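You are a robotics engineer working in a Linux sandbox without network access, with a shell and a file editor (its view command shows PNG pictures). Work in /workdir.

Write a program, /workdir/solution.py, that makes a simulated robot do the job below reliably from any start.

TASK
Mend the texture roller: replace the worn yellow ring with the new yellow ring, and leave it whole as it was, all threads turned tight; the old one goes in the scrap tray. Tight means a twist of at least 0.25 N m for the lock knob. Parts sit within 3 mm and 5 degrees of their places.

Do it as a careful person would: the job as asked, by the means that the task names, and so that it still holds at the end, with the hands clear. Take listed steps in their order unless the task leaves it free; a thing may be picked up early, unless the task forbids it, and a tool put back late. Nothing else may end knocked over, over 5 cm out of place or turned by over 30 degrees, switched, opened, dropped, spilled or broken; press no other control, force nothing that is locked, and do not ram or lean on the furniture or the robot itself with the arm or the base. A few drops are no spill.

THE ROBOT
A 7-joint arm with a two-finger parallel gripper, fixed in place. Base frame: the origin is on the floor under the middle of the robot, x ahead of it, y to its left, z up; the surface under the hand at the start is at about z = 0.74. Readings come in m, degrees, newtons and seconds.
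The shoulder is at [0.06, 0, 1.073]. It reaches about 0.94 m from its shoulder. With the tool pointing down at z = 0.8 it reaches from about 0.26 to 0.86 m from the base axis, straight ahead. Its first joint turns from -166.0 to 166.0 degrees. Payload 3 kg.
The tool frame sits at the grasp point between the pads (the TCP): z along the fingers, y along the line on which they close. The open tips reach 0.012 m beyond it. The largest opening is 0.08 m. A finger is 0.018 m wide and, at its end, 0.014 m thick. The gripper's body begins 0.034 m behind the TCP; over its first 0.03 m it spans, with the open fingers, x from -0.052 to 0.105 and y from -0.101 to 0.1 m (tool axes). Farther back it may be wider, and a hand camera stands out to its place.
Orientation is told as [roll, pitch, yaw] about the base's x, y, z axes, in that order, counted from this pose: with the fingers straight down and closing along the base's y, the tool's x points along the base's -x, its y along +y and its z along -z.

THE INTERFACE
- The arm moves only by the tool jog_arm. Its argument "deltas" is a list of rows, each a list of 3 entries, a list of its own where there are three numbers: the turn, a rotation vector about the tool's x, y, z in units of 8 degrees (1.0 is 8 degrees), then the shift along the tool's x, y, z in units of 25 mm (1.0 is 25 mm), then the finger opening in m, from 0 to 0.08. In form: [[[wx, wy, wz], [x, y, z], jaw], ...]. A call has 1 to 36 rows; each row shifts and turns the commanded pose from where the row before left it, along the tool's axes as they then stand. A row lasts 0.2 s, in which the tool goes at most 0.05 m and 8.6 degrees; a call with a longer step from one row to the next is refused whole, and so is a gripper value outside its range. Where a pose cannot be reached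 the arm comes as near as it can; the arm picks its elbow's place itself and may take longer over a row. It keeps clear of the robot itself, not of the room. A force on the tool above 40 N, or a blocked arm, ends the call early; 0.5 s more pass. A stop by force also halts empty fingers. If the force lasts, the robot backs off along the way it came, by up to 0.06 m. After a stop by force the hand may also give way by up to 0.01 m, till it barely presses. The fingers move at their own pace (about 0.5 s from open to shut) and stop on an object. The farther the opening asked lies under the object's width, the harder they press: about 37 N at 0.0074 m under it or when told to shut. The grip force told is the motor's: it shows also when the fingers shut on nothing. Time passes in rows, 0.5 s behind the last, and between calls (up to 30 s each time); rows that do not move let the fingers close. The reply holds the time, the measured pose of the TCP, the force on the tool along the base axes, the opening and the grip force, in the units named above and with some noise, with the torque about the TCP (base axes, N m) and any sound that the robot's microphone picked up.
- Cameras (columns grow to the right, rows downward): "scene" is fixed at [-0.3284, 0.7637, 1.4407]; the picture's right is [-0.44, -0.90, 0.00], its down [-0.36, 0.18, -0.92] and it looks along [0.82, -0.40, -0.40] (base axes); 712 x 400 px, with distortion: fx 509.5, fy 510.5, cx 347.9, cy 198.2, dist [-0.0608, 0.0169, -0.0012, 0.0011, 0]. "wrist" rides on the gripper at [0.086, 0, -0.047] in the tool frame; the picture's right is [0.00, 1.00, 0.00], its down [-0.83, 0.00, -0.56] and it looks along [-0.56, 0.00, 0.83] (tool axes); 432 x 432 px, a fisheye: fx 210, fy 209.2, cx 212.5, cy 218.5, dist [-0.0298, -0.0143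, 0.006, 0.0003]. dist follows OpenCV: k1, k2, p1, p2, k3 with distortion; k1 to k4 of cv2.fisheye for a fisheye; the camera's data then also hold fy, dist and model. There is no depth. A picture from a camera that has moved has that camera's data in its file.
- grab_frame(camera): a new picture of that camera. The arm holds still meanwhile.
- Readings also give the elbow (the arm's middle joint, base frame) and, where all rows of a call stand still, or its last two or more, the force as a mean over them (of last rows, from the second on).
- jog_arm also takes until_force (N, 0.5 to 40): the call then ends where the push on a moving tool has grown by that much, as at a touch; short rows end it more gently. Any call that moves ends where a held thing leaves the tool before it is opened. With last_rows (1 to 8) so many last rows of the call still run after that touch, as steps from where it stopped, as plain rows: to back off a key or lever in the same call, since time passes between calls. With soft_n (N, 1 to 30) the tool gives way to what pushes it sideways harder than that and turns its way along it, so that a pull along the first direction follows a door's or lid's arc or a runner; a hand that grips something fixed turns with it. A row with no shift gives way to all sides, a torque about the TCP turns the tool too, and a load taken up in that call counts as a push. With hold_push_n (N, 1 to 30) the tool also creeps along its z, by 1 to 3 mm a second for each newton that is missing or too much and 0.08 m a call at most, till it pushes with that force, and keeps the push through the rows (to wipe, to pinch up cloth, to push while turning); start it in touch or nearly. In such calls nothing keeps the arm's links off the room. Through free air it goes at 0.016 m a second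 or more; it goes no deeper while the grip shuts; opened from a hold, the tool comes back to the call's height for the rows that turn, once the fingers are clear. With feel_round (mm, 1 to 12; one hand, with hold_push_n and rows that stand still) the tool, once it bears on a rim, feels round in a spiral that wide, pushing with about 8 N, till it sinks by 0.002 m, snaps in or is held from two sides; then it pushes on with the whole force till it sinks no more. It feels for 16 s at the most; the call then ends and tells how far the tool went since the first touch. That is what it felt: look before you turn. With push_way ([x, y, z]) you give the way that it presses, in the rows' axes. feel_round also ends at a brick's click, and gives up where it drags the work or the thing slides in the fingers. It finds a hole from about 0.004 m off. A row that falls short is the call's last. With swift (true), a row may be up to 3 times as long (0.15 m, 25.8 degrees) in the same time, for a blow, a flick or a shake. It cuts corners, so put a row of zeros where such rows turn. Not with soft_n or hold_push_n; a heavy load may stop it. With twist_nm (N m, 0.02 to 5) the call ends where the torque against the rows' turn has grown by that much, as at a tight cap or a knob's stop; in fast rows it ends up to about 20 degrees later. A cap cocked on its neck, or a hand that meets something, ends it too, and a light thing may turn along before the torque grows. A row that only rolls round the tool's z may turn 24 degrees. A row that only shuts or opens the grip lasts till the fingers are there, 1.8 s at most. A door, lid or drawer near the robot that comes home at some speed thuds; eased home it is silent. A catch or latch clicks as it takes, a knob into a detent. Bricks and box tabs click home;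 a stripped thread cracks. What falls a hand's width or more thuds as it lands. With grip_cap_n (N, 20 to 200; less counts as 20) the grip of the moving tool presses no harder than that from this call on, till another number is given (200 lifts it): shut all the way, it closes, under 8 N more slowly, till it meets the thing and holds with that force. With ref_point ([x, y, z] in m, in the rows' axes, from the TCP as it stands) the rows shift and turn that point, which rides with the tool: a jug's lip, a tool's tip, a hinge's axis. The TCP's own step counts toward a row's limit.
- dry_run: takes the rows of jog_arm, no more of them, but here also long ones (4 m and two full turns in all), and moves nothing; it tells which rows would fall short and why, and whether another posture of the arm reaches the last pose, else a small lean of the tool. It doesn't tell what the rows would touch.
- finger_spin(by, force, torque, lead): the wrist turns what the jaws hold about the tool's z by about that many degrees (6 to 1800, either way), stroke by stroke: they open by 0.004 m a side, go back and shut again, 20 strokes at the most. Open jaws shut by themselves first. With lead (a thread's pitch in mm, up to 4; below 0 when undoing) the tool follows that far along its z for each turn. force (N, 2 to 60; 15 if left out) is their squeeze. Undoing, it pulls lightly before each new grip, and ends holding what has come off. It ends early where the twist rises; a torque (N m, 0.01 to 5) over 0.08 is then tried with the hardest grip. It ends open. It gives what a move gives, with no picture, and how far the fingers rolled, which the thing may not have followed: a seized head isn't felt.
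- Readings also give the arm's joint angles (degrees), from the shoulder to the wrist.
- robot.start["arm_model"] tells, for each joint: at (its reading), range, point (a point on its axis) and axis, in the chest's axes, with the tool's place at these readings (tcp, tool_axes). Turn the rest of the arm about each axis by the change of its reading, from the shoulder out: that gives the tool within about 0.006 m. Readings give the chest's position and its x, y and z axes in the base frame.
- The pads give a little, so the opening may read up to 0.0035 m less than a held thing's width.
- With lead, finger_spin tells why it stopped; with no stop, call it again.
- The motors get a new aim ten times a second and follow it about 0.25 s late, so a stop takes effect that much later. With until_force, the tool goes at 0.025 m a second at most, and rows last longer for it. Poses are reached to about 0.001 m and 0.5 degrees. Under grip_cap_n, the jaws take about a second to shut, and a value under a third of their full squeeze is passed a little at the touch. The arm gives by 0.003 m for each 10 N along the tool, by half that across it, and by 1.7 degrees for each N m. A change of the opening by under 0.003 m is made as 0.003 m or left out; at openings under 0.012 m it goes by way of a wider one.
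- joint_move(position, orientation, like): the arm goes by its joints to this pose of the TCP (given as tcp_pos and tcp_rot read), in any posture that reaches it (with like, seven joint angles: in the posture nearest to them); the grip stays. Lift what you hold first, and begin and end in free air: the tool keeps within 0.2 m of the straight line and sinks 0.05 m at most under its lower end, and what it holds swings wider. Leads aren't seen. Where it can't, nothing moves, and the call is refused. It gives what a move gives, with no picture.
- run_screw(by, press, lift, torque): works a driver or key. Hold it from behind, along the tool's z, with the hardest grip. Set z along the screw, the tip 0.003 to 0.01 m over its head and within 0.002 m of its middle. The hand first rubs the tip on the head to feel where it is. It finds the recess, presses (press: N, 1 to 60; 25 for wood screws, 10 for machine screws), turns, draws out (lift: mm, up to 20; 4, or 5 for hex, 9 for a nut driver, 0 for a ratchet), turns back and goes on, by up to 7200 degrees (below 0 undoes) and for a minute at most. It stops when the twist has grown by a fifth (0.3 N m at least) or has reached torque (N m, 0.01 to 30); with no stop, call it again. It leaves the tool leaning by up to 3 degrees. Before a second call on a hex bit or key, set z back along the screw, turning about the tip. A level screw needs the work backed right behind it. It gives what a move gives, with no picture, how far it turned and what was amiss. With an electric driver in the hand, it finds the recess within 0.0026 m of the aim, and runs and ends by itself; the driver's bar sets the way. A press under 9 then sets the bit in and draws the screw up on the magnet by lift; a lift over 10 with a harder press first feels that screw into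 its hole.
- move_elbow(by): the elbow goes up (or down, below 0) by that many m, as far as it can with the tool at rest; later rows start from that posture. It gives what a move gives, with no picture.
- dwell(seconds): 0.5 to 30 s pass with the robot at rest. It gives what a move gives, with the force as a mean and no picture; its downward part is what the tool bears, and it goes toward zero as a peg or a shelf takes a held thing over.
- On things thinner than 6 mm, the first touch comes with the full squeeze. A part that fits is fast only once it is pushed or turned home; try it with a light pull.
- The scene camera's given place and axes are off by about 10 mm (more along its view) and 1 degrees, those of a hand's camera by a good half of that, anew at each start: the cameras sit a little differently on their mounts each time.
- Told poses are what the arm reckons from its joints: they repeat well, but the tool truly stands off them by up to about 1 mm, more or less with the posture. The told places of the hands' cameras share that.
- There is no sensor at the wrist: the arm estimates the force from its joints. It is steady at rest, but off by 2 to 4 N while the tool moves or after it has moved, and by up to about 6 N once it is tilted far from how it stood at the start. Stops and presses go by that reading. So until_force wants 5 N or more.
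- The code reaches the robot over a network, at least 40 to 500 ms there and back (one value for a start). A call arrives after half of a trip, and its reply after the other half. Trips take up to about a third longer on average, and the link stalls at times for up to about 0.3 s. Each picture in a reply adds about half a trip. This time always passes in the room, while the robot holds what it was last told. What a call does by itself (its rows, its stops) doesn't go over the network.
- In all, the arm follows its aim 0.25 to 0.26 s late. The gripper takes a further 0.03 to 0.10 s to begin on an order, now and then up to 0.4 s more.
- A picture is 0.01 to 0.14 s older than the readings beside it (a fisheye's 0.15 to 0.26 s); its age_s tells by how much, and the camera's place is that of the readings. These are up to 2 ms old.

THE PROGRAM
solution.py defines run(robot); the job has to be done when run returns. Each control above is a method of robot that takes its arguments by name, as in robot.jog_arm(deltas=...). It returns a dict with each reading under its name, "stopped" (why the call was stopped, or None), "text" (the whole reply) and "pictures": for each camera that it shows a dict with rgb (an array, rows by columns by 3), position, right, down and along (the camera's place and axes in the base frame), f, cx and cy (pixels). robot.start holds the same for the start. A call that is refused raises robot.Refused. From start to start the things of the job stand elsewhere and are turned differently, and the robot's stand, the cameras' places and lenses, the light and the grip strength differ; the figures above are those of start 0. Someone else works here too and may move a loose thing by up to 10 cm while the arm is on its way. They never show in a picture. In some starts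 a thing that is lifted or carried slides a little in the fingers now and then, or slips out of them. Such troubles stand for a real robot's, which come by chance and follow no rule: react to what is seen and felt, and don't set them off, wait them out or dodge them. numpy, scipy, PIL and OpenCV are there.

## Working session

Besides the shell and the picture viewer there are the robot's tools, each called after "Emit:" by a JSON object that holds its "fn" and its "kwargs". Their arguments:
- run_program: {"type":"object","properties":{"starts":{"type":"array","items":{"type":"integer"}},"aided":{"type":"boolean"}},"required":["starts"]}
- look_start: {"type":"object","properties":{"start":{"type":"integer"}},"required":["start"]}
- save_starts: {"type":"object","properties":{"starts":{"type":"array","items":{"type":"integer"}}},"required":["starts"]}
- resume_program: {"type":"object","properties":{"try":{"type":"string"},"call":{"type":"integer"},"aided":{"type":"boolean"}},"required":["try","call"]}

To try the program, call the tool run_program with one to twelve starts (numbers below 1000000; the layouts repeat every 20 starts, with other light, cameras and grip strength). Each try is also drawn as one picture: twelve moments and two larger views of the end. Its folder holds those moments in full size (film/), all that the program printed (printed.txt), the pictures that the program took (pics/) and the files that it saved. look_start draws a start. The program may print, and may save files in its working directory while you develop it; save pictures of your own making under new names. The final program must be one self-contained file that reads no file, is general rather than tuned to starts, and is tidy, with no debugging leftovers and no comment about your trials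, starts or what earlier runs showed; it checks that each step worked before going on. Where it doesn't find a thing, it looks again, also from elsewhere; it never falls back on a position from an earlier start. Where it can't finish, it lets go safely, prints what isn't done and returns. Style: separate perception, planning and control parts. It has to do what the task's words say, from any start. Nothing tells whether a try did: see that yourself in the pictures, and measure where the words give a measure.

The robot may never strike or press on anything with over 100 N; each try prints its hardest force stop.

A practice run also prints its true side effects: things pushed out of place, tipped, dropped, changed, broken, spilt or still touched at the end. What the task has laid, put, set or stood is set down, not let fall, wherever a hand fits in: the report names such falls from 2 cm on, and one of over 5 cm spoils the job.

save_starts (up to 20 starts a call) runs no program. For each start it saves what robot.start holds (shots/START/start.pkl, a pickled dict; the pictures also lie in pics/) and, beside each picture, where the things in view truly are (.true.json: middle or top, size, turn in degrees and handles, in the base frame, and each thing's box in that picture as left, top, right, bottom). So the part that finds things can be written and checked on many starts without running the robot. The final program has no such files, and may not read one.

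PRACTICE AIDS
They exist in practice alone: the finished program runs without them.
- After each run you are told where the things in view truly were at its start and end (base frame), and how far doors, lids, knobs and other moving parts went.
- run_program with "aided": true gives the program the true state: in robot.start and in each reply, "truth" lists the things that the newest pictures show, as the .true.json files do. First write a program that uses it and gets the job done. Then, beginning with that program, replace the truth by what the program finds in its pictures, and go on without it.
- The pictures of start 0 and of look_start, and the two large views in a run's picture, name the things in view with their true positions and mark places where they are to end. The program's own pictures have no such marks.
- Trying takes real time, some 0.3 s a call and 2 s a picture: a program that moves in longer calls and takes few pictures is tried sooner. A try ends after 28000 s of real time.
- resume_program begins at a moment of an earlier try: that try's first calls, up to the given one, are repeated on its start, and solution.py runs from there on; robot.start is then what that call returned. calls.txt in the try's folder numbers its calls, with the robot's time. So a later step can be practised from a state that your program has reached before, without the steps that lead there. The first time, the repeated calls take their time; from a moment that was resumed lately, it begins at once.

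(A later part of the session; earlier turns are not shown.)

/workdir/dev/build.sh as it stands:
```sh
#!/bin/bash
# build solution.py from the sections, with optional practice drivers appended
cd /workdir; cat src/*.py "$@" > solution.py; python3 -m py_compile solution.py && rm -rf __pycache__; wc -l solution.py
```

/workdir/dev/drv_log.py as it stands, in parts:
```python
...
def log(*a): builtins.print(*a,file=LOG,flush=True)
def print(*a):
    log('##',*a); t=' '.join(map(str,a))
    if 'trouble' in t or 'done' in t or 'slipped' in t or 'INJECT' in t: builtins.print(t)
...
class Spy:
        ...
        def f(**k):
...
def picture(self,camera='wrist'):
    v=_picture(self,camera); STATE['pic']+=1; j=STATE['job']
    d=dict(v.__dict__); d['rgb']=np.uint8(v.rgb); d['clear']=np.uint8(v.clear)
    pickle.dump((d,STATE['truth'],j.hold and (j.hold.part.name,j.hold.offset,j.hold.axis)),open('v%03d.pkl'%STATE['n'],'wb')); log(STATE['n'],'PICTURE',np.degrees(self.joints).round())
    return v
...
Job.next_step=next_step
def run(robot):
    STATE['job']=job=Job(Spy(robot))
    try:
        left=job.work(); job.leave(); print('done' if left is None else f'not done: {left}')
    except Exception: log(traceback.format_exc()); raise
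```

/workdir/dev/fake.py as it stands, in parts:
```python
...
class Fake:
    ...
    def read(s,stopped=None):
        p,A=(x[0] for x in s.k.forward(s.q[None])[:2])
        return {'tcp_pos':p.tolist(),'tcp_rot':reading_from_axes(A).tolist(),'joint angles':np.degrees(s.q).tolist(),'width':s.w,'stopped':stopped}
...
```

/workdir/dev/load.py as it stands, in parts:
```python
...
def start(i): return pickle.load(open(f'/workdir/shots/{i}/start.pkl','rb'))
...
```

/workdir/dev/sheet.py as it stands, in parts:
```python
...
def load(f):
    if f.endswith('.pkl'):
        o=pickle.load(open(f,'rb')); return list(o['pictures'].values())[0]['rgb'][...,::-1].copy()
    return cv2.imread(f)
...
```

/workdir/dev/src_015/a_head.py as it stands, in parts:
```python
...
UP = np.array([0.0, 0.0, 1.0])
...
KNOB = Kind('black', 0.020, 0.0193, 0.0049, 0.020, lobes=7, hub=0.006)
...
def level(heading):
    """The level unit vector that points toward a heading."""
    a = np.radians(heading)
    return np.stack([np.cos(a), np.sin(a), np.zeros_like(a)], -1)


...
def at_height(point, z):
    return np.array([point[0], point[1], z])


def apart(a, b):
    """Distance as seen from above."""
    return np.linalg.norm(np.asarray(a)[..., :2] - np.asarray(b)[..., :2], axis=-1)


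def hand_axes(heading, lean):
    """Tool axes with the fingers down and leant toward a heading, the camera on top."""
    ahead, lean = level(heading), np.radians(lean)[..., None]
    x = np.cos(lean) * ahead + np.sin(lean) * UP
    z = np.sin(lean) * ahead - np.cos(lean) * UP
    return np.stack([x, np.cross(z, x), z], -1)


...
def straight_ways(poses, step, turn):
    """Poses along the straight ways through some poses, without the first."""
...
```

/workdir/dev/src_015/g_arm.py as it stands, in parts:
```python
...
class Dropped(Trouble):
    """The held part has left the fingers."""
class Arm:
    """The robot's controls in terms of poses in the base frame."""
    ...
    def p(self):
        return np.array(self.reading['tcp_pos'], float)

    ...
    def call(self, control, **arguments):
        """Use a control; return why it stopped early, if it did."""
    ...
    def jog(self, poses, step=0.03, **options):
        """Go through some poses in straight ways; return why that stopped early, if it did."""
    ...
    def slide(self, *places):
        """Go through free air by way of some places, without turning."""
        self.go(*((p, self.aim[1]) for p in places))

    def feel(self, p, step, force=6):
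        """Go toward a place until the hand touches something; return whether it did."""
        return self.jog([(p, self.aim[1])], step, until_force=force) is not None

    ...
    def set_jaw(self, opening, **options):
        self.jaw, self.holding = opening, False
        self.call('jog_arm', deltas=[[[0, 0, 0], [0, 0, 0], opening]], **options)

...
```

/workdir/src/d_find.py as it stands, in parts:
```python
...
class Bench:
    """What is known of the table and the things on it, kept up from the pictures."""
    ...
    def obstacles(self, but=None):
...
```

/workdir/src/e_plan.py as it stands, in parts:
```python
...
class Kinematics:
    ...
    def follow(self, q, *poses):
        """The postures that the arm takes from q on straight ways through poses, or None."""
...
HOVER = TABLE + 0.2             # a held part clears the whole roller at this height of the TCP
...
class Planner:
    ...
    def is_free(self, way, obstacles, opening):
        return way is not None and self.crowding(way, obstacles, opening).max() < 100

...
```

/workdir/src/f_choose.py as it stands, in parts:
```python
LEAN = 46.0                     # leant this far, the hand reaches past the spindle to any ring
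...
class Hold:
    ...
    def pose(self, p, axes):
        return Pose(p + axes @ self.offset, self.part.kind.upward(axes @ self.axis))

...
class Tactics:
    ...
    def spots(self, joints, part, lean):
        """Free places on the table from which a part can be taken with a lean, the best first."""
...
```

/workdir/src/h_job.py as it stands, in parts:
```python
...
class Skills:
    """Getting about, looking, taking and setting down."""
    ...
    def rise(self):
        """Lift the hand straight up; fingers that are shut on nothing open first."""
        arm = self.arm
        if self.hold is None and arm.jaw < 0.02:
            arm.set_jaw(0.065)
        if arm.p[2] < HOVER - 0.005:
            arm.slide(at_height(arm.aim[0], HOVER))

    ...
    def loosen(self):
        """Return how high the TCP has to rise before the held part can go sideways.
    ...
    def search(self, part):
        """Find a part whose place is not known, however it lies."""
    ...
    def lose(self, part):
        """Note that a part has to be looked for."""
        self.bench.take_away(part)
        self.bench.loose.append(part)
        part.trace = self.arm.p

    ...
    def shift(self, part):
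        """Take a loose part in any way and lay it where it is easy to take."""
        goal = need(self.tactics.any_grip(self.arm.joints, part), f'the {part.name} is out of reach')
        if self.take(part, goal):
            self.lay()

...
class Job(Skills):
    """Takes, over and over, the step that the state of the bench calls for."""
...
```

```bash
cd /workdir && python3 - <<'EOF'
s=open('dev/drv_log.py').read()
if 'bench.pkl' not in s:
    s=s.replace("def run(robot):","""_survey=Skills.survey
def survey(self):
    _survey(self)
    try: pickle.dump(plain(self.bench),open('bench.pkl','wb'))
    except Exception as e: log('no bench dump',e)
def plain(b):
    return dict(axis=b.axis,fixed=[(type(f).__name__,f.__dict__) for f in b.fixed],places=b.places,room=b.room,tray=b.tray and b.tray.__dict__,new=b.new.pose and b.new.pose.__dict__)
Skills.survey=survey
def run(robot):""")
    open('dev/drv_log.py','w').write(s)
EOF
cat > dev/drv_stress.py <<'EOF'

# ---- practice: drops on purpose ----
RNG=None; INJ={'left':5,'last':-9,'n':0,'lie':False,'flipped':False}
def let_fall(job,note):
    arm=job.arm; print('INJECT',note,job.hold.part.name,'at',(arm.p-job.bench.axis).round(3),'tilt %.0f'%job.hold.pose(arm.p,arm.axes).tilt)
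    w=arm.width; arm.set_jaw(min(0.08,w+0.014)); arm.call('dwell',seconds=1.5)
    raise Dropped('x')
_bring=Skills.bring
def bring(self,spots,short,height):
    INJ['n']+=1; arm=self.arm; bench=self.bench
    if INJ['lie'] or INJ['left']<=0 or INJ['n']-INJ['last']<2 or RNG.random()>0.45: return _bring(self,spots,short,height)
    INJ['left']-=1; INJ['last']=INJ['n']; kind=RNG.choice(['stud','route','tray','plate','edge'],p=[.25,.2,.15,.2,.2])
    go=Arm.go
    def partway(a,*poses):
        way=straight_ways([a.aim,*poses],0.004,3); Arm.go=go
        near=[i for i,(p,_) in enumerate(way) if apart(p,bench.axis)<0.07]
        i=RNG.choice(near) if near and kind=='stud' else RNG.integers(len(way))
        a.jog(way[5:i:6]+[way[i]]); let_fall(self,kind)
    if kind=='stud' and short==0.08:
        spot,goal=_bring(self,spots,short,height)
        arm.slide(arm.aim[0]+RNG.uniform(0.03,0.08)*level(goal.choice[0])); let_fall(self,kind)
    if kind in('stud','route'):
        Arm.go=partway
        try: return _bring(self,spots,short,height)
        finally: Arm.go=go
    if kind=='tray':
        _bring(self,[bench.tray.centre+RNG.uniform(-.05,.05,3)*[1,1,0]],0,0.075); let_fall(self,kind)
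    if kind=='plate':
        self.loosen(); self.rise()
        arm.slide(at_height(bench.axis+RNG.uniform(0.055,0.075)*level(RNG.uniform(0,360)),HOVER)); let_fall(self,kind)
    spot,goal=_bring(self,self.tactics.spots(arm.joints,self.hold.part,LEAN),0,0.06)
    h,l=goal.choice[:2]
    for lean in ((-30,-15) if l>15 else (70,55)):
        way=arm.kinematics.follow(arm.joints,(arm.p,hand_axes(h,np.float64(lean))))
        if self.planner.is_free(way,bench.obstacles(),0.06): arm.go((arm.p,hand_axes(h,np.float64(lean)))); break
    arm.feel(arm.p-0.045*UP,0.005); let_fall(self,kind)
Skills.bring=bring
_confirm=Bench.confirm; _look=Skills.look_at_hold
Bench.confirm=lambda s,v,p: True if INJ['lie'] and p.kind==KNOB else _confirm(s,v,p)
Skills.look_at_hold=lambda s: s.arm.picture() if INJ['lie'] else _look(s)
_unscrew=Job.unscrew
def unscrew(self):
    _unscrew(self); knob=self.bench.wanted[-1]
    if INJ['flipped'] or not INJ['flip']: return
    INJ['flipped']=True
    try:
        for _ in range(2):
            INJ['lie']=True; knob.pose.axis=-knob.pose.axis
            self.shift(knob); INJ['lie']=False
            self.lose(knob); self.search(knob); print('INJECT flip: tilt %.0f'%knob.pose.tilt)
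    finally: INJ['lie']=False
Job.unscrew=unscrew
_run=run
def run(robot):
    global RNG
    RNG=np.random.default_rng(int(abs(robot.start['pictures']['scene']['position'][0])*1e5)); INJ['flip']=RNG.random()<0.5
    if INJ['flip']: INJ['left']=3
    _run(robot)
EOF
dev/build.sh dev/drv_log.py dev/drv_stress.py
```

```text
2042 solution.py
```

Emit:
{"fn": "run_program", "kwargs": {"starts": [201,202,203,206,207,208,211,212,214,216,217,219], "aided": true}}

```text
start 201: the program ran to its end; ended at 1083 s after 324 calls; force stops 0; side effects: none; picture: runs/016_start201/film.png
truly, at the start (base frame, m): red ring middle [0.3, 0.755, 0.776], turned 0.0 degrees; white spacer middle [0.3, 0.755, 0.79], turned 0.0 degrees; new yellow ring middle [0.417, 0.71, 0.75], turned 29.0 degrees; white spacer middle [0.3, 0.755, 0.819], turned 0.0 degrees; green ring middle [0.3, 0.755, 0.834], turned 0.0 degrees; white spacer middle [0.3, 0.755, 0.848], turned 0.0 degrees; red ring middle [0.3, 0.755, 0.863], turned 0.0 degrees; end flange middle [0.3, 0.755, 0.878], turned 0.0 degrees; lock knob middle [0.3, 0.755, 0.893], turned 0.0 degrees; worn yellow ring middle [0.3, 0.755, 0.805], turned 0.0 degrees; scrap tray top [0.03, 0.785, 0.744], turned 0.0 degrees
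truly, at the end (base frame, m): red ring middle [0.3, 0.756, 0.776], turned 0.0 degrees; white spacer middle [0.3, 0.756, 0.79], turned 0.0 degrees; new yellow ring middle [0.3, 0.755, 0.805], turned 43.0 degrees; white spacer middle [0.3, 0.755, 0.819], turned 61.0 degrees; green ring middle [0.3, 0.755, 0.834], turned -13.0 degrees; white spacer middle [0.3, 0.755, 0.848], turned 0.0 degrees; red ring middle [0.3, 0.755, 0.863], turned 11.0 degrees; end flange middle [0.3, 0.755, 0.878], turned -90.0 degrees; lock knob middle [0.3, 0.755, 0.893], turned -32.0 degrees; worn yellow ring middle [0.03, 0.789, 0.754], turned 101.0 degrees; scrap tray top [0.03, 0.785, 0.744], turned 0.0 degrees; scrap tray middle [0.03, 0.785, 0.757], turned 0.0 degrees
INJECT edge lock knob at [-0.04  -0.16   0.033] tilt 70
  the lock knob has slipped out of the fingers
INJECT plate upper red ring at [-0.042 -0.058  0.2  ] tilt 0
  the upper red ring has slipped out of the fingers
INJECT stud worn yellow ring at [-0.012 -0.039  0.194] tilt 0
  the worn yellow ring has slipped out of the fingers
  trouble: the hand did not get to its place
done

start 202: the program ran to its end; ended at 1278 s after 444 calls; force stops 0; side effects: none; picture: runs/016_start202/film.png
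truly, at the start (base frame, m): red ring middle [0.357, 0.569, 0.776], turned -45.0 degrees; white spacer middle [0.357, 0.569, 0.79], turned -45.0 degrees; new yellow ring middle [0.684, 0.446, 0.75], turned 119.0 degrees; white spacer middle [0.357, 0.569, 0.819], turned -45.0 degrees; green ring middle [0.357, 0.569, 0.834], turned -45.0 degrees; white spacer middle [0.357, 0.569, 0.848], turned -45.0 degrees; red ring middle [0.357, 0.569, 0.863], turned -45.0 degrees; end flange middle [0.357, 0.569, 0.878], turned -45.0 degrees; lock knob middle [0.357, 0.569, 0.893], turned -45.0 degrees; worn yellow ring middle [0.357, 0.569, 0.805], turned -45.0 degrees; scrap tray top [0.187, 0.781, 0.744], turned -45.0 degrees
truly, at the end (base frame, m): red ring middle [0.357, 0.569, 0.776], turned -45.0 degrees; white spacer middle [0.357, 0.569, 0.79], turned -45.0 degrees; new yellow ring middle [0.357, 0.569, 0.805], turned 111.0 degrees; white spacer middle [0.358, 0.569, 0.819], turned -75.0 degrees; green ring middle [0.357, 0.569, 0.834], turned 77.0 degrees; white spacer middle [0.357, 0.569, 0.848], turned -30.0 degrees; red ring middle [0.358, 0.569, 0.863], turned -61.0 degrees; end flange middle [0.358, 0.569, 0.878], turned -45.0 degrees; lock knob middle [0.357, 0.569, 0.893], turned -84.0 degrees; worn yellow ring middle [0.189, 0.782, 0.754], turned -178.0 degrees; scrap tray top [0.187, 0.781, 0.744], turned -45.0 degrees; scrap tray middle [0.187, 0.781, 0.757], turned -45.0 degrees
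INJECT edge worn yellow ring at [-0.061 -0.258  0.037] tilt 69
  the worn yellow ring has slipped out of the fingers
INJECT edge new yellow ring at [-0.064 -0.232  0.034] tilt 76
  the new yellow ring has slipped out of the fingers
  trouble: there is no place for the middle spacer
INJECT plate middle spacer at [-0.061 -0.042  0.2  ] tilt 0
  the middle spacer has slipped out of the fingers
INJECT route green ring at [-0.044  0.002  0.198] tilt 0
  the green ring has slipped out of the fingers
done

start 203: the program ran to its end; ended at 631 s after 149 calls; force stops 0; side effects: none; picture: runs/016_start203/film.png
truly, at the start (base frame, m): red ring middle [0.357, 0.569, 0.776], turned -45.0 degrees; white spacer middle [0.357, 0.569, 0.79], turned -45.0 degrees; new yellow ring middle [0.283, 0.448, 0.75], turned 57.0 degrees; white spacer middle [0.357, 0.569, 0.819], turned -45.0 degrees; green ring middle [0.357, 0.569, 0.834], turned -45.0 degrees; white spacer middle [0.357, 0.569, 0.848], turned -45.0 degrees; red ring middle [0.357, 0.569, 0.863], turned -45.0 degrees; end flange middle [0.357, 0.569, 0.878], turned -45.0 degrees; lock knob middle [0.357, 0.569, 0.893], turned -45.0 degrees; worn yellow ring middle [0.357, 0.569, 0.805], turned -45.0 degrees; scrap tray top [0.188, 0.781, 0.744], turned -45.0 degrees
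truly, at the end (base frame, m): red ring middle [0.357, 0.569, 0.776], turned -45.0 degrees; white spacer middle [0.357, 0.569, 0.79], turned -45.0 degrees; new yellow ring middle [0.283, 0.448, 0.75], turned 57.0 degrees; white spacer middle [0.357, 0.569, 0.819], turned -45.0 degrees; green ring middle [0.357, 0.569, 0.834], turned -45.0 degrees; white spacer middle [0.357, 0.569, 0.848], turned -45.0 degrees; red ring middle [0.357, 0.569, 0.863], turned -45.0 degrees; end flange middle [0.357, 0.569, 0.878], turned -45.0 degrees; lock knob middle [0.529, 0.551, 0.76], turned 2.0 degrees; worn yellow ring middle [0.357, 0.569, 0.805], turned -45.0 degrees; leaflet middle [0.529, 0.821, 0.873], turned -35.0 degrees
INJECT route lock knob at [ 0.132 -0.096  0.123] tilt 0
  the lock knob has slipped out of the fingers
  trouble: the lock knob is out of reach
  trouble: the lock knob is out of reach
  trouble: the lock knob is out of reach
  trouble: the lock knob is out of reach
  trouble: the lock knob is out of reach
not done: lay the lock knob straight

start 206: the program ran to its end; ended at 2581 s after 738 calls; force stops 0; side effects: none; picture: runs/016_start206/film.png
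truly, at the start (base frame, m): red ring middle [0.555, -0.2, 0.776], turned -90.0 degrees; white spacer middle [0.555, -0.2, 0.79], turned -90.0 degrees; new yellow ring middle [0.557, -0.335, 0.75], turned -59.0 degrees; white spacer middle [0.555, -0.2, 0.819], turned -90.0 degrees; green ring middle [0.555, -0.2, 0.834], turned -90.0 degrees; white spacer middle [0.555, -0.2, 0.848], turned -90.0 degrees; red ring middle [0.555, -0.2, 0.863], turned -90.0 degrees; end flange middle [0.555, -0.2, 0.878], turned -90.0 degrees; lock knob middle [0.555, -0.2, 0.893], turned -90.0 degrees; worn yellow ring middle [0.555, -0.2, 0.805], turned -90.0 degrees; scrap tray top [0.585, 0.07, 0.744], turned -90.0 degrees
truly, at the end (base frame, m): red ring middle [0.555, -0.2, 0.776], turned -89.0 degrees; white spacer middle [0.555, -0.2, 0.79], turned -89.0 degrees; new yellow ring middle [0.555, -0.2, 0.805], turned -61.0 degrees; white spacer middle [0.555, -0.2, 0.819], turned -88.0 degrees; green ring middle [0.555, -0.2, 0.834], turned -90.0 degrees; white spacer middle [0.555, -0.2, 0.848], turned -104.0 degrees; red ring middle [0.555, -0.2, 0.863], turned -74.0 degrees; end flange middle [0.555, -0.2, 0.878], turned -74.0 degrees; lock knob middle [0.417, -0.319, 0.759], turned 111.0 degrees; worn yellow ring middle [0.584, 0.069, 0.754], turned 76.0 degrees; scrap tray top [0.585, 0.07, 0.744], turned -90.0 degrees; scrap tray middle [0.585, 0.07, 0.757], turned -90.0 degrees
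INJECT stud lock knob at [-0.033 -0.046  0.191] tilt 0
  the lock knob has slipped out of the fingers
INJECT route end flange at [-0.003 -0.003  0.187] tilt 0
  the end flange has slipped out of the fingers
  the upper red ring has slipped out of the fingers
  the new yellow ring has slipped out of the fingers
  the lock knob has slipped out of the fingers
  trouble: joint_move was refused: it found no way there; nothing moved
  trouble: the lock knob is not where it was
  trouble: the lock knob is not where it was
  trouble: the lock knob is not where it was
  trouble: the lock knob is not where it was
  trouble: the lock knob is out of reach
not done: lay the lock knob straight

start 207: the program ran to its end; ended at 3498 s after 847 calls; force stops 0; side effects: none; picture: runs/016_start207/film.png
truly, at the start (base frame, m): red ring middle [0.755, -0.2, 0.776], turned -90.0 degrees; white spacer middle [0.755, -0.2, 0.79], turned -90.0 degrees; new yellow ring middle [0.631, -0.096, 0.75], turned -174.0 degrees; white spacer middle [0.755, -0.2, 0.819], turned -90.0 degrees; green ring middle [0.755, -0.2, 0.834], turned -90.0 degrees; white spacer middle [0.755, -0.2, 0.848], turned -90.0 degrees; red ring middle [0.755, -0.2, 0.863], turned -90.0 degrees; end flange middle [0.755, -0.2, 0.878], turned -90.0 degrees; lock knob middle [0.755, -0.2, 0.893], turned -90.0 degrees; worn yellow ring middle [0.755, -0.2, 0.805], turned -90.0 degrees; scrap tray top [0.785, 0.07, 0.744], turned -90.0 degrees
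truly, at the end (base frame, m): red ring middle [0.755, -0.2, 0.776], turned -90.0 degrees; white spacer middle [0.755, -0.2, 0.79], turned -90.0 degrees; new yellow ring middle [0.631, -0.096, 0.75], turned -174.0 degrees; white spacer middle [0.755, -0.2, 0.819], turned -90.0 degrees; green ring middle [0.755, -0.2, 0.834], turned -90.0 degrees; white spacer middle [0.755, -0.2, 0.848], turned -90.0 degrees; red ring middle [0.755, -0.2, 0.863], turned -90.0 degrees; end flange middle [0.755, -0.2, 0.878], turned -90.0 degrees; lock knob middle [0.73, -0.38, 0.759], turned 9.0 degrees; worn yellow ring middle [0.755, -0.2, 0.805], turned -90.0 degrees; scrap tray top [0.785, 0.07, 0.744], turned -90.0 degrees; scrap tray middle [0.785, 0.07, 0.757], turned -90.0 degrees; leaflet middle [1.14, -0.134, 0.873], turned -82.0 degrees
  trouble: the lock knob is not found
  trouble: the lock knob is not where it was
  trouble: the lock knob is not found
  trouble: the lock knob is not where it was
  trouble: the lock knob is not where it was
  trouble: the lock knob is not found
  trouble: the lock knob is not where it was
  trouble: the lock knob is not found
  trouble: the lock knob is out of reach
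not done: lay the lock knob straight

start 208: the program ran to its end; ended at 682 s after 224 calls; force stops 0; side effects: none; picture: runs/016_start208/film.png
truly, at the start (base frame, m): red ring middle [0.569, 0.357, 0.776], turned -45.0 degrees; white spacer middle [0.569, 0.357, 0.79], turned -45.0 degrees; new yellow ring middle [0.79, 0.123, 0.75], turned 174.0 degrees; white spacer middle [0.569, 0.357, 0.819], turned -45.0 degrees; green ring middle [0.569, 0.357, 0.834], turned -45.0 degrees; white spacer middle [0.569, 0.357, 0.848], turned -45.0 degrees; red ring middle [0.569, 0.357, 0.863], turned -45.0 degrees; end flange middle [0.569, 0.357, 0.878], turned -45.0 degrees; lock knob middle [0.569, 0.357, 0.893], turned -45.0 degrees; worn yellow ring middle [0.569, 0.357, 0.805], turned -45.0 degrees; scrap tray top [0.4, 0.569, 0.744], turned -45.0 degrees; scrap tray middle [0.4, 0.569, 0.757], turned -45.0 degrees
truly, at the end (base frame, m): red ring middle [0.569, 0.358, 0.776], turned -45.0 degrees; white spacer middle [0.569, 0.358, 0.79], turned -45.0 degrees; new yellow ring middle [0.601, 0.561, 0.768], turned -150.0 degrees; white spacer middle [0.795, 0.246, 0.744], turned -45.0 degrees; green ring middle [0.555, 0.149, 0.75], turned -45.0 degrees; white spacer middle [0.387, 0.317, 0.744], turned -45.0 degrees; red ring middle [0.256, 0.349, 0.75], turned -108.0 degrees; end flange middle [0.458, 0.245, 0.745], turned -45.0 degrees; lock knob middle [0.651, 0.198, 0.75], turned -10.0 degrees; worn yellow ring middle [0.401, 0.568, 0.754], turned -29.0 degrees; scrap tray top [0.4, 0.569, 0.744], turned -45.0 degrees; scrap tray middle [0.4, 0.569, 0.757], turned -45.0 degrees; leaflet middle [0.712, 0.677, 0.873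], turned -64.0 degrees
INJECT stud upper red ring at [-0.022 -0.004  0.196] tilt 0
  the upper red ring has slipped out of the fingers
INJECT route worn yellow ring at [-0.133 -0.026  0.076] tilt 0
  the worn yellow ring has slipped out of the fingers
INJECT stud new yellow ring at [-0.015  0.024  0.199] tilt 0
  the new yellow ring has slipped out of the fingers
  trouble: the new yellow ring is out of reach
  trouble: the new yellow ring is out of reach
  trouble: the new yellow ring is out of reach
  trouble: the new yellow ring is out of reach
  trouble: the new yellow ring is out of reach
not done: lay the new yellow ring straight

start 211: the program ran to its end; ended at 2855 s after 697 calls; force stops 0; side effects: none; picture: runs/016_start211/film.png
truly, at the start (base frame, m): red ring middle [0.25, 0.755, 0.776], turned 0.0 degrees; white spacer middle [0.25, 0.755, 0.79], turned 0.0 degrees; new yellow ring middle [0.322, 0.663, 0.75], turned 78.0 degrees; white spacer middle [0.25, 0.755, 0.819], turned 0.0 degrees; green ring middle [0.25, 0.755, 0.834], turned 0.0 degrees; white spacer middle [0.25, 0.755, 0.848], turned 0.0 degrees; red ring middle [0.25, 0.755, 0.863], turned 0.0 degrees; end flange middle [0.25, 0.755, 0.878], turned 0.0 degrees; lock knob middle [0.25, 0.755, 0.893], turned 0.0 degrees; worn yellow ring middle [0.25, 0.755, 0.805], turned 0.0 degrees; scrap tray top [-0.02, 0.785, 0.744], turned 0.0 degrees
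truly, at the end (base frame, m): red ring middle [0.25, 0.755, 0.776], turned 0.0 degrees; white spacer middle [0.25, 0.755, 0.79], turned 0.0 degrees; new yellow ring middle [0.322, 0.663, 0.75], turned 78.0 degrees; white spacer middle [0.25, 0.755, 0.819], turned 0.0 degrees; green ring middle [0.25, 0.755, 0.834], turned 0.0 degrees; white spacer middle [0.25, 0.755, 0.848], turned 0.0 degrees; red ring middle [0.25, 0.755, 0.863], turned 0.0 degrees; end flange middle [0.25, 0.755, 0.878], turned 0.0 degrees; lock knob middle [0.467, 0.667, 0.76], turned 91.0 degrees; worn yellow ring middle [0.25, 0.755, 0.805], turned 0.0 degrees
INJECT route lock knob at [ 0.188 -0.073  0.075] tilt 0
  the lock knob has slipped out of the fingers
  trouble: the lock knob is not found
  trouble: the lock knob is not found
  trouble: the lock knob is not found
  trouble: the lock knob is not found
  trouble: the lock knob is not found
not done: look for the lock knob

start 212: the program ran to its end; ended at 1331 s after 406 calls; force stops 0; side effects: none; picture: runs/016_start212/film.png
truly, at the start (base frame, m): red ring middle [0.251, -0.605, 0.776], turned -135.0 degrees; white spacer middle [0.251, -0.605, 0.79], turned -135.0 degrees; new yellow ring middle [0.211, -0.524, 0.75], turned 44.0 degrees; white spacer middle [0.251, -0.605, 0.819], turned -135.0 degrees; green ring middle [0.251, -0.605, 0.834], turned -135.0 degrees; white spacer middle [0.251, -0.605, 0.848], turned -135.0 degrees; red ring middle [0.251, -0.605, 0.863], turned -135.0 degrees; end flange middle [0.251, -0.605, 0.878], turned -135.0 degrees; lock knob middle [0.251, -0.605, 0.893], turned -135.0 degrees; worn yellow ring middle [0.251, -0.605, 0.805], turned -135.0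 degrees; scrap tray top [0.463, -0.435, 0.744], turned -135.0 degrees
truly, at the end (base frame, m): red ring middle [0.251, -0.605, 0.776], turned -135.0 degrees; white spacer middle [0.251, -0.605, 0.79], turned -135.0 degrees; new yellow ring middle [0.251, -0.605, 0.805], turned -118.0 degrees; white spacer middle [0.251, -0.605, 0.819], turned -163.0 degrees; green ring middle [0.251, -0.605, 0.834], turned -120.0 degrees; white spacer middle [0.251, -0.604, 0.848], turned -149.0 degrees; red ring middle [0.251, -0.604, 0.863], turned -150.0 degrees; end flange middle [0.251, -0.605, 0.878], turned -130.0 degrees; lock knob middle [0.251, -0.605, 0.893], turned 78.0 degrees; worn yellow ring middle [0.464, -0.434, 0.754], turned -179.0 degrees; scrap tray top [0.463, -0.435, 0.744], turned -135.0 degrees; scrap tray middle [0.463, -0.435, 0.757], turned -135.0 degrees; leaflet middle [0.488, -0.87, 0.873], turned -133.0 degrees
INJECT stud lock knob at [-0.058 -0.005  0.19 ] tilt 0
  the lock knob has slipped out of the fingers
INJECT stud end flange at [-0.07   0.002  0.19 ] tilt 0
  the end flange has slipped out of the fingers
  trouble: there is no place for the middle spacer
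INJECT stud worn yellow ring at [-0.003  0.001  0.182] tilt 0
  the worn yellow ring has slipped out of the fingers
INJECT edge new yellow ring at [-0.091  0.202  0.034] tilt 76
  the new yellow ring has slipped out of the fingers
done

start 214: the program ran to its end; ended at 19 s after 8 calls; force stops 0; side effects: none; picture: runs/016_start214/film.png
truly, at the start (base frame, m): red ring middle [0.25, 0.655, 0.776], turned 0.0 degrees; white spacer middle [0.25, 0.655, 0.79], turned 0.0 degrees; new yellow ring middle [0.488, 0.635, 0.75], turned 27.0 degrees; white spacer middle [0.25, 0.655, 0.819], turned 0.0 degrees; green ring middle [0.25, 0.655, 0.834], turned 0.0 degrees; white spacer middle [0.25, 0.655, 0.848], turned 0.0 degrees; red ring middle [0.25, 0.655, 0.863], turned 0.0 degrees; end flange middle [0.25, 0.655, 0.878], turned 0.0 degrees; lock knob middle [0.25, 0.655, 0.893], turned 0.0 degrees; worn yellow ring middle [0.25, 0.655, 0.805], turned 0.0 degrees; scrap tray top [-0.02, 0.685, 0.744], turned 0.0 degrees
truly, at the end (base frame, m): red ring middle [0.25, 0.655, 0.776], turned 0.0 degrees; white spacer middle [0.25, 0.655, 0.79], turned 0.0 degrees; new yellow ring middle [0.488, 0.635, 0.75], turned 27.0 degrees; white spacer middle [0.25, 0.655, 0.819], turned 0.0 degrees; green ring middle [0.25, 0.655, 0.834], turned 0.0 degrees; white spacer middle [0.25, 0.655, 0.848], turned 0.0 degrees; red ring middle [0.25, 0.655, 0.863], turned 0.0 degrees; end flange middle [0.25, 0.655, 0.878], turned 0.0 degrees; lock knob middle [0.25, 0.655, 0.893], turned 0.0 degrees; worn yellow ring middle [0.25, 0.655, 0.805], turned 0.0 degrees; scrap tray top [-0.02, 0.685, 0.744], turned 0.0 degrees; scrap tray middle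 [-0.02, 0.685, 0.757], turned 0.0 degrees
  trouble: the hand did not get to its place
  trouble: joint_move was refused: it found no way there; nothing moved
  trouble: joint_move was refused: it found no way there; nothing moved
  trouble: the hand did not get to its place
  trouble: the hand did not get to its place
not done: look at the bench

start 216: the program ran to its end; ended at 1119 s after 399 calls; force stops 0; side effects: none; picture: runs/016_start216/film.png
truly, at the start (base frame, m): red ring middle [0.64, 0.357, 0.776], turned -45.0 degrees; white spacer middle [0.64, 0.357, 0.79], turned -45.0 degrees; new yellow ring middle [0.754, 0.225, 0.75], turned -27.0 degrees; white spacer middle [0.64, 0.357, 0.819], turned -45.0 degrees; green ring middle [0.64, 0.357, 0.834], turned -45.0 degrees; white spacer middle [0.64, 0.357, 0.848], turned -45.0 degrees; red ring middle [0.64, 0.357, 0.863], turned -45.0 degrees; end flange middle [0.64, 0.357, 0.878], turned -45.0 degrees; lock knob middle [0.64, 0.357, 0.893], turned -45.0 degrees; worn yellow ring middle [0.64, 0.357, 0.805], turned -45.0 degrees; scrap tray top [0.47, 0.569, 0.744], turned -45.0 degrees; scrap tray middle [0.47, 0.569, 0.757], turned -45.0 degrees
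truly, at the end (base frame, m): red ring middle [0.64, 0.356, 0.776], turned -45.0 degrees; white spacer middle [0.64, 0.356, 0.79], turned -45.0 degrees; new yellow ring middle [0.64, 0.357, 0.805], turned 86.0 degrees; white spacer middle [0.641, 0.357, 0.819], turned -34.0 degrees; green ring middle [0.64, 0.356, 0.834], turned -75.0 degrees; white spacer middle [0.64, 0.356, 0.848], turned -30.0 degrees; red ring middle [0.64, 0.356, 0.863], turned -128.0 degrees; end flange middle [0.641, 0.356, 0.878], turned -44.0 degrees; lock knob middle [0.64, 0.357, 0.893], turned -43.0 degrees; worn yellow ring middle [0.473, 0.569, 0.754], turned 0.0 degrees; scrap tray top [0.47, 0.569, 0.744], turned -45.0 degrees; scrap tray middle [0.47, 0.569, 0.757], turned -45.0 degrees
INJECT route upper red ring at [-0.094 -0.006  0.147] tilt 0
  the upper red ring has slipped out of the fingers
INJECT stud middle spacer at [-0.003  0.002  0.192] tilt 0
  the middle spacer has slipped out of the fingers
  trouble: there is no place for the worn yellow ring
INJECT route worn yellow ring at [-0.113 -0.185  0.064] tilt 0
  the worn yellow ring has slipped out of the fingers
INJECT plate new yellow ring at [-0.06   0.001  0.199] tilt 0
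  the new yellow ring has slipped out of the fingers
  the upper red ring has slipped out of the fingers
done

start 217: the program ran to its end; ended at 2680 s after 629 calls; force stops 0; side effects: none; picture: runs/016_start217/film.png
truly, at the start (base frame, m): red ring middle [0.35, 0.705, 0.776], turned 0.0 degrees; white spacer middle [0.35, 0.705, 0.79], turned 0.0 degrees; new yellow ring middle [0.267, 0.576, 0.75], turned 135.0 degrees; white spacer middle [0.35, 0.705, 0.819], turned 0.0 degrees; green ring middle [0.35, 0.705, 0.834], turned 0.0 degrees; white spacer middle [0.35, 0.705, 0.848], turned 0.0 degrees; red ring middle [0.35, 0.705, 0.863], turned 0.0 degrees; end flange middle [0.35, 0.705, 0.878], turned 0.0 degrees; lock knob middle [0.35, 0.705, 0.893], turned 0.0 degrees; worn yellow ring middle [0.35, 0.705, 0.805], turned 0.0 degrees; scrap tray top [0.08, 0.735, 0.744], turned 0.0 degrees
truly, at the end (base frame, m): red ring middle [0.35, 0.705, 0.776], turned 0.0 degrees; white spacer middle [0.35, 0.705, 0.79], turned 0.0 degrees; new yellow ring middle [0.267, 0.576, 0.75], turned 135.0 degrees; white spacer middle [0.35, 0.705, 0.819], turned 0.0 degrees; green ring middle [0.35, 0.705, 0.834], turned 0.0 degrees; white spacer middle [0.35, 0.705, 0.848], turned 0.0 degrees; red ring middle [0.35, 0.705, 0.863], turned 0.0 degrees; end flange middle [0.35, 0.705, 0.878], turned 0.0 degrees; lock knob middle [0.432, 0.542, 0.76], turned 19.0 degrees; worn yellow ring middle [0.35, 0.705, 0.805], turned 0.0 degrees
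INJECT route lock knob at [ 0.033 -0.024  0.19 ] tilt 0
  the lock knob has slipped out of the fingers
  trouble: the lock knob is not found
  trouble: the lock knob is not found
  trouble: the hand did not get to its place
  trouble: the lock knob is not found
  trouble: the lock knob is not found
not done: look for the lock knob

start 219: the program ran to its end; ended at 2658 s after 613 calls; force stops 0; side effects: none; picture: runs/016_start219/film.png
truly, at the start (base frame, m): red ring middle [0.711, 0.286, 0.776], turned -45.0 degrees; white spacer middle [0.711, 0.286, 0.79], turned -45.0 degrees; new yellow ring middle [0.722, 0.063, 0.75], turned 8.0 degrees; white spacer middle [0.711, 0.286, 0.819], turned -45.0 degrees; green ring middle [0.711, 0.286, 0.834], turned -45.0 degrees; white spacer middle [0.711, 0.286, 0.848], turned -45.0 degrees; red ring middle [0.711, 0.286, 0.863], turned -45.0 degrees; end flange middle [0.711, 0.286, 0.878], turned -45.0 degrees; lock knob middle [0.711, 0.286, 0.893], turned -45.0 degrees; worn yellow ring middle [0.711, 0.286, 0.805], turned -45.0 degrees; scrap tray top [0.541, 0.499, 0.744], turned -45.0 degrees; scrap tray middle [0.541, 0.499, 0.757], turned -45.0 degrees
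truly, at the end (base frame, m): red ring middle [0.711, 0.286, 0.776], turned -45.0 degrees; white spacer middle [0.711, 0.286, 0.79], turned -45.0 degrees; new yellow ring middle [0.722, 0.063, 0.75], turned 8.0 degrees; white spacer middle [0.711, 0.286, 0.819], turned -45.0 degrees; green ring middle [0.711, 0.286, 0.834], turned -45.0 degrees; white spacer middle [0.711, 0.286, 0.848], turned -45.0 degrees; red ring middle [0.711, 0.286, 0.863], turned -45.0 degrees; end flange middle [0.711, 0.286, 0.878], turned -45.0 degrees; lock knob middle [0.578, 0.206, 0.759], turned 40.0 degrees; worn yellow ring middle [0.711, 0.286, 0.805], turned -45.0 degrees; scrap tray top [0.542, 0.497, 0.744], turned -45.0 degrees; scrap tray middle [0.542, 0.497, 0.757], turned -45.0 degrees
INJECT flip: tilt 83
  trouble: the fingers did not close on the lock knob
  trouble: the lock knob is not found
  trouble: the lock knob is not found
  trouble: the lock knob is not found
  trouble: the lock knob is not found
  trouble: the lock knob is out of reach
  trouble: the lock knob is out of reach
  trouble: the lock knob is out of reach
  trouble: the lock knob is out of reach
  trouble: the lock knob is out of reach
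not done: lay the lock knob straight
```

```bash
cd /workdir && cut -c1-330 runs/016_start214/log.txt | head -40; grep -n "did not get" -B6 runs/016_start201/log.txt runs/016_start217/log.txt | cut -c1-300
```

```text
-- call 0
## look at the bench
     plan look_from [-105.404    0.   ] cost 0.53 [0.203 0.519 1.1  ] [ 75.  -3.  -0. 117.   0.  65.   0.]
1 jog_ar 13  t4 [-0.0804, 0.4091, 1.1091] [0.2, 0.1, 15.4] F [-0.4, -0.4, -0.2] w 0.08  out of reach, approached as far as the arm can: row 3 (row 3: the arm would meet the robot's body; short by 0.01 m and 2.0 degrees) 
##   trouble: the hand did not get to its place
-- call 1
## look at the bench
     plan look_from [-105.404    0.   ] cost 0.79 [0.203 0.519 1.1  ] [ 28.  -4.  46. 117.   3.  65.  -2.]
2 jog_ar 1  t7 [-0.0863, 0.4258, 1.1093] [-0.5, -0.1, 15.2] F [-1.8, 1.1, -1.2] w 0.08   
3 joint_move REFUSED it found no way there; nothing moved
##   trouble: joint_move was refused: it found no way there; nothing moved
-- call 3
## look at the bench
     plan look_from [-105.404    0.   ] cost 1.13 [0.203 0.519 1.1  ] [121.  -4. -46. 117.  -3.  65.   2.]
4 jog_ar 1  t10 [-0.0862, 0.4256, 1.1093] [0.3, 0.1, 15.3] F [0.4, 1.0, -1.3] w 0.08   
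5 joint_move REFUSED it found no way there; nothing moved
##   trouble: joint_move was refused: it found no way there; nothing moved
-- call 5
## look at the bench
     plan look_from [-105.404    0.   ] cost 1.21 [0.203 0.519 1.1  ] [-25. -54.  76. 113.  52.  87. -36.]
6 jog_ar 11  t15 [0.0379, 0.4658, 1.1056] [0.0, 0.1, 40.5] F [-0.8, -2.9, -0.7] w 0.08  out of reach, approached as far as the arm can: row 5 (row 5: the arm would meet the robot's body; short by 0.009 m and 2.0 degrees) 
##   trouble: the hand did not get to its place
-- call 6
## look at the bench
     plan look_from [-120.404    0.   ] cost 1.26 [0.203 0.519 1.1  ] [-34. -78.  67. 111.  69. 106. -30.]
7 jog_ar 6  t18 [0.0374, 0.4657, 1.1056] [0.0, 0.0, 40.4] F [-1.1, -2.6, -0.7] w 0.08  out of reach, approached as far as the arm can: row 1 (row 1: the arm would meet the robot's body; short by 0.029 m and 3.0 degrees) 
##   trouble: the hand did not get to its place
-- call 7
8 jog_ar 2  t19 [0.0374, 0.4658, 1.1067] [0.0, 0.0, 40.4] F [-1.3, -1.7, -1.2] w 0.08  out of reach, approached as far as the arm can: row 1 (row 1: the arm would meet the robot's body; short by 0.024 m and 0.0 degrees) 
## not done: look at the bench
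runs/016_start201/log.txt-276-     plan bring [419.977   0.1  ] cost 4.15 [0.032 0.783 0.76 ] [  92.   71.   -0.   51.   -0.   58. -148.]
runs/016_start201/log.txt-277-     low_route None 
runs/016_start201/log.txt-278-     plan bring [119.977   0.1  ] cost 4.74 [0.032 0.783 0.76 ] [  82.   73.   20.   51.  -22.   60. -200.]
runs/016_start201/log.txt-279-     low_route None 
runs/016_start201/log.txt-280-174 jog_ar 7  t552 [0.3917, 0.6361, 0.9396] [-0.2, 0.2, 89.9] F [-1.3, 0.4, -0.7] w 0.0546   
runs/016_start201/log.txt-281-175 jog_ar 19  t556 [0.0132, 0.8022, 0.9424] [0.0, -0.2, 134.5] F [0.4, -0.9, -2.1] w 0.0546  out of reach, approached as far as the arm can: row 15 (row 15: the arm is stretched; short by 0.031 m and 0.0 degrees) 
runs/016_start201/log.txt:282:##   trouble: the hand did not get to its place
--
runs/016_start217/log.txt-581-     plan looks_down [10.685 35.     0.   ] cost 0.34 [-0.047  0.408  0.842] [ 84.  14.  30. 143. -56.  52. -31.]
runs/016_start217/log.txt-582-384 jog_ar 15  t1651 [-0.0468, 0.4089, 0.8389] [-0.2, 35.1, -169.7] F [1.6, -0.4, 3.0] w 0.08   
runs/016_start217/log.txt-583-386 PICTURE [ 86.  14.  28. 142. -56.  51. -30.]
runs/016_start217/log.txt-584-     plan looks_down [10.515 35.     0.   ] cost 0.17 [-0.066  0.384  0.842] [ 87.  12.  30. 145. -53.  52. -29.]
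runs/016_start217/log.txt-585-387 jog_ar 4  t1655 [-0.0471, 0.408, 0.9372] [-0.2, 35.0, -169.6] F [2.7, -0.6, 2.2] w 0.08   
runs/016_start217/log.txt-586-388 jog_ar 6  t1658 [-0.0567, 0.3962, 0.9371] [-0.2, 35.1, -169.6] F [1.3, 0.6, 3.2] w 0.08  out of reach, approached as far as the arm can: row 2 (row 2: the arm would meet the robot's body; short by 0.015 m and 0.0 degrees) 
runs/016_start217/log.txt:587:##   trouble: the hand did not get to its place
```

```bash
cd /workdir && ls runs/016_start214 runs/016_start214/pics; head -c 900 runs/016_start214/calls.txt; python3 - <<'EOF'
import pickle,numpy as np
for i in range(20):
    s=pickle.load(open(f'shots/{i}/start.pkl','rb')); print(i,s['tcp_pos'],s['tcp_rot'],s['joint angles'],s['chest position'],s['elbow'])
EOF
```

```text
runs/016_start214:
calls.txt
film
film.png
log.txt
pics
printed.txt
solution.py

runs/016_start214/pics:
000_scene.json
000_scene.png
000_wrist.json
000_wrist.png
1 4.5 s jog_arm
2 7.3 s jog_arm
3 10.5 s jog_arm
4 15.1 s jog_arm
5 18.2 s jog_arm
6 19.2 s jog_arm
0 [0.36, 0.1308, 1.0889] [0.1, 0.0, 0.0] [57.3, -47.6, -29.1, 152.7, -22.1, 72.3, 43.8] [-0.0002, -0.0001, 1.0731] [-0.006, -0.1769, 1.3389]
1 [0.3231, 0.3617, 1.1039] [0.0, 0.0, 0.0] [53.8, -18.8, 0.2, 133.8, 0.1, 64.9, 53.9] [0.0001, 0.0, 1.073] [0.0461, -0.0191, 1.3989]
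2 [-0.0483, 0.4322, 1.1708] [0.0, 0.0, -0.1] [65.7, -25.1, 32.4, 125.3, 13.5, 76.7, 92.4] [-0.0001, 0.0001, 1.073] [-0.0099, -0.047, 1.389]
3 [0.3522, 0.3336, 1.0828] [0.0, 0.0, 0.1] [48.7, -18.5, 0.1, 136.7, 0.0, 61.8, 48.7] [-0.0002, 0.0002, 1.0731] [0.045, -0.016, 1.399]
4 [0.1031, -0.3824, 1.1731] [0.0, 0.0, 0.0] [-80.1, -31.7, -2.8, 134.6, -1.5, 77.2, -82.1] [0.0001, -0.0001, 1.073] [0.0401, 0.0939, 1.3851]
5 [0.3551, 0.2046, 1.1431] [-0.1, 0.0, 0.1] [32.2, -36.3, 2.1, 142.2, 1.2, 74.1, 33.5] [0.0001, 0.0, 1.073] [-0.0441, -0.0622, 1.376]
6 [0.5275, -0.0866, 1.0802] [0.0, 0.0, -0.1] [-2.5, -12.8, -7.6, 131.4, -1.9, 61.4, -8.9] [-0.0001, 0.0001, 1.0731] [0.069, -0.0112, 1.399]
7 [0.4067, -0.0341, 1.1446] [0.1, -0.2, -0.1] [-2.3, -38.6, -2.7, 143.6, -1.7, 74.8, -3.9] [0.0001, 0.0001, 1.0729] [-0.0729, 0.0009, 1.3711]
8 [0.4408, -0.0365, 1.1358] [0.0, 0.0, 0.0] [-3.3, -31.7, -1.9, 140.0, -1.0, 71.7, -4.5] [0.0001, -0.0003, 1.0729] [-0.036, 0.003, 1.3849]
9 [0.5027, 0.0261, 1.1713] [0.1, 0.0, -0.2] [1.8, -21.1, 1.3, 126.0, 0.6, 75.2, 3.1] [0.0001, -0.0, 1.073] [0.023, 0.001, 1.398]
10 [0.2601, 0.4027, 1.1463] [0.0, 0.0, 0.1] [75.9, -20.0, -11.0, 128.3, -3.9, 71.4, 66.8] [0.0001, 0.0001, 1.0728] [0.067, -0.0351, 1.398]
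11 [-0.151, 0.4541, 1.1698] [0.0, 0.0, 0.0] [102.6, -11.3, 11.3, 116.4, 2.3, 74.7, 113.1] [-0.0001, -0.0001, 1.0731] [0.04, 0.014, 1.3989]
12 [0.3096, -0.3139, 1.1364] [0.0, 0.1, 0.0] [-23.6, -31.1, -23.6, 136.9, -12.5, 72.5, -40.2] [0.0001, -0.0, 1.073] [-0.0428, 0.0091, 1.383]
13 [-0.1136, 0.4498, 1.0859] [0.0, 0.0, 0.1] [79.0, -13.8, 30.3, 129.5, 7.8, 62.7, 104.9] [0.0001, 0.0, 1.073] [0.018, 0.0021, 1.3971]
14 [0.2307, 0.51, 1.1842] [0.0, 0.0, 0.1] [71.2, -4.6, 0.3, 107.2, 0.0, 77.4, 71.4] [0.0001, -0.0, 1.0728] [0.078, 0.054, 1.3952]
15 [0.2501, -0.4326, 1.1619] [0.0, 0.0, 0.0] [-64.4, -15.9, -1.7, 122.5, -0.5, 73.4, -65.9] [-0.0001, -0.0001, 1.0729] [0.0551, 0.0059, 1.3999]
16 [0.2805, 0.4214, 1.1362] [0.0, 0.0, 0.0] [61.3, -14.9, 1.0, 125.3, 0.3, 69.6, 62.2] [-0.0, 0.0, 1.073] [0.0579, -0.0001, 1.3999]
17 [0.1142, 0.4302, 1.1176] [0.0, 0.0, 0.0] [73.5, -21.9, 8.3, 134.4, 3.4, 67.3, 79.9] [-0.0003, 0.0001, 1.073] [0.0368, -0.0369, 1.397]
18 [0.439, -0.0293, 1.0978] [0.0, 0.0, 0.0] [-3.2, -31.0, -1.1, 145.1, -0.6, 65.9, -3.9] [-0.0, -0.0, 1.073] [-0.032, 0.004, 1.3861]
19 [0.5239, -0.023, 1.1863] [0.0, 0.0, 0.1] [-0.4, -17.5, -2.1, 120.5, -0.7, 77.0, -2.3] [0.0, 0.0002, 1.073] [0.0439, -0.003, 1.3988]
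```

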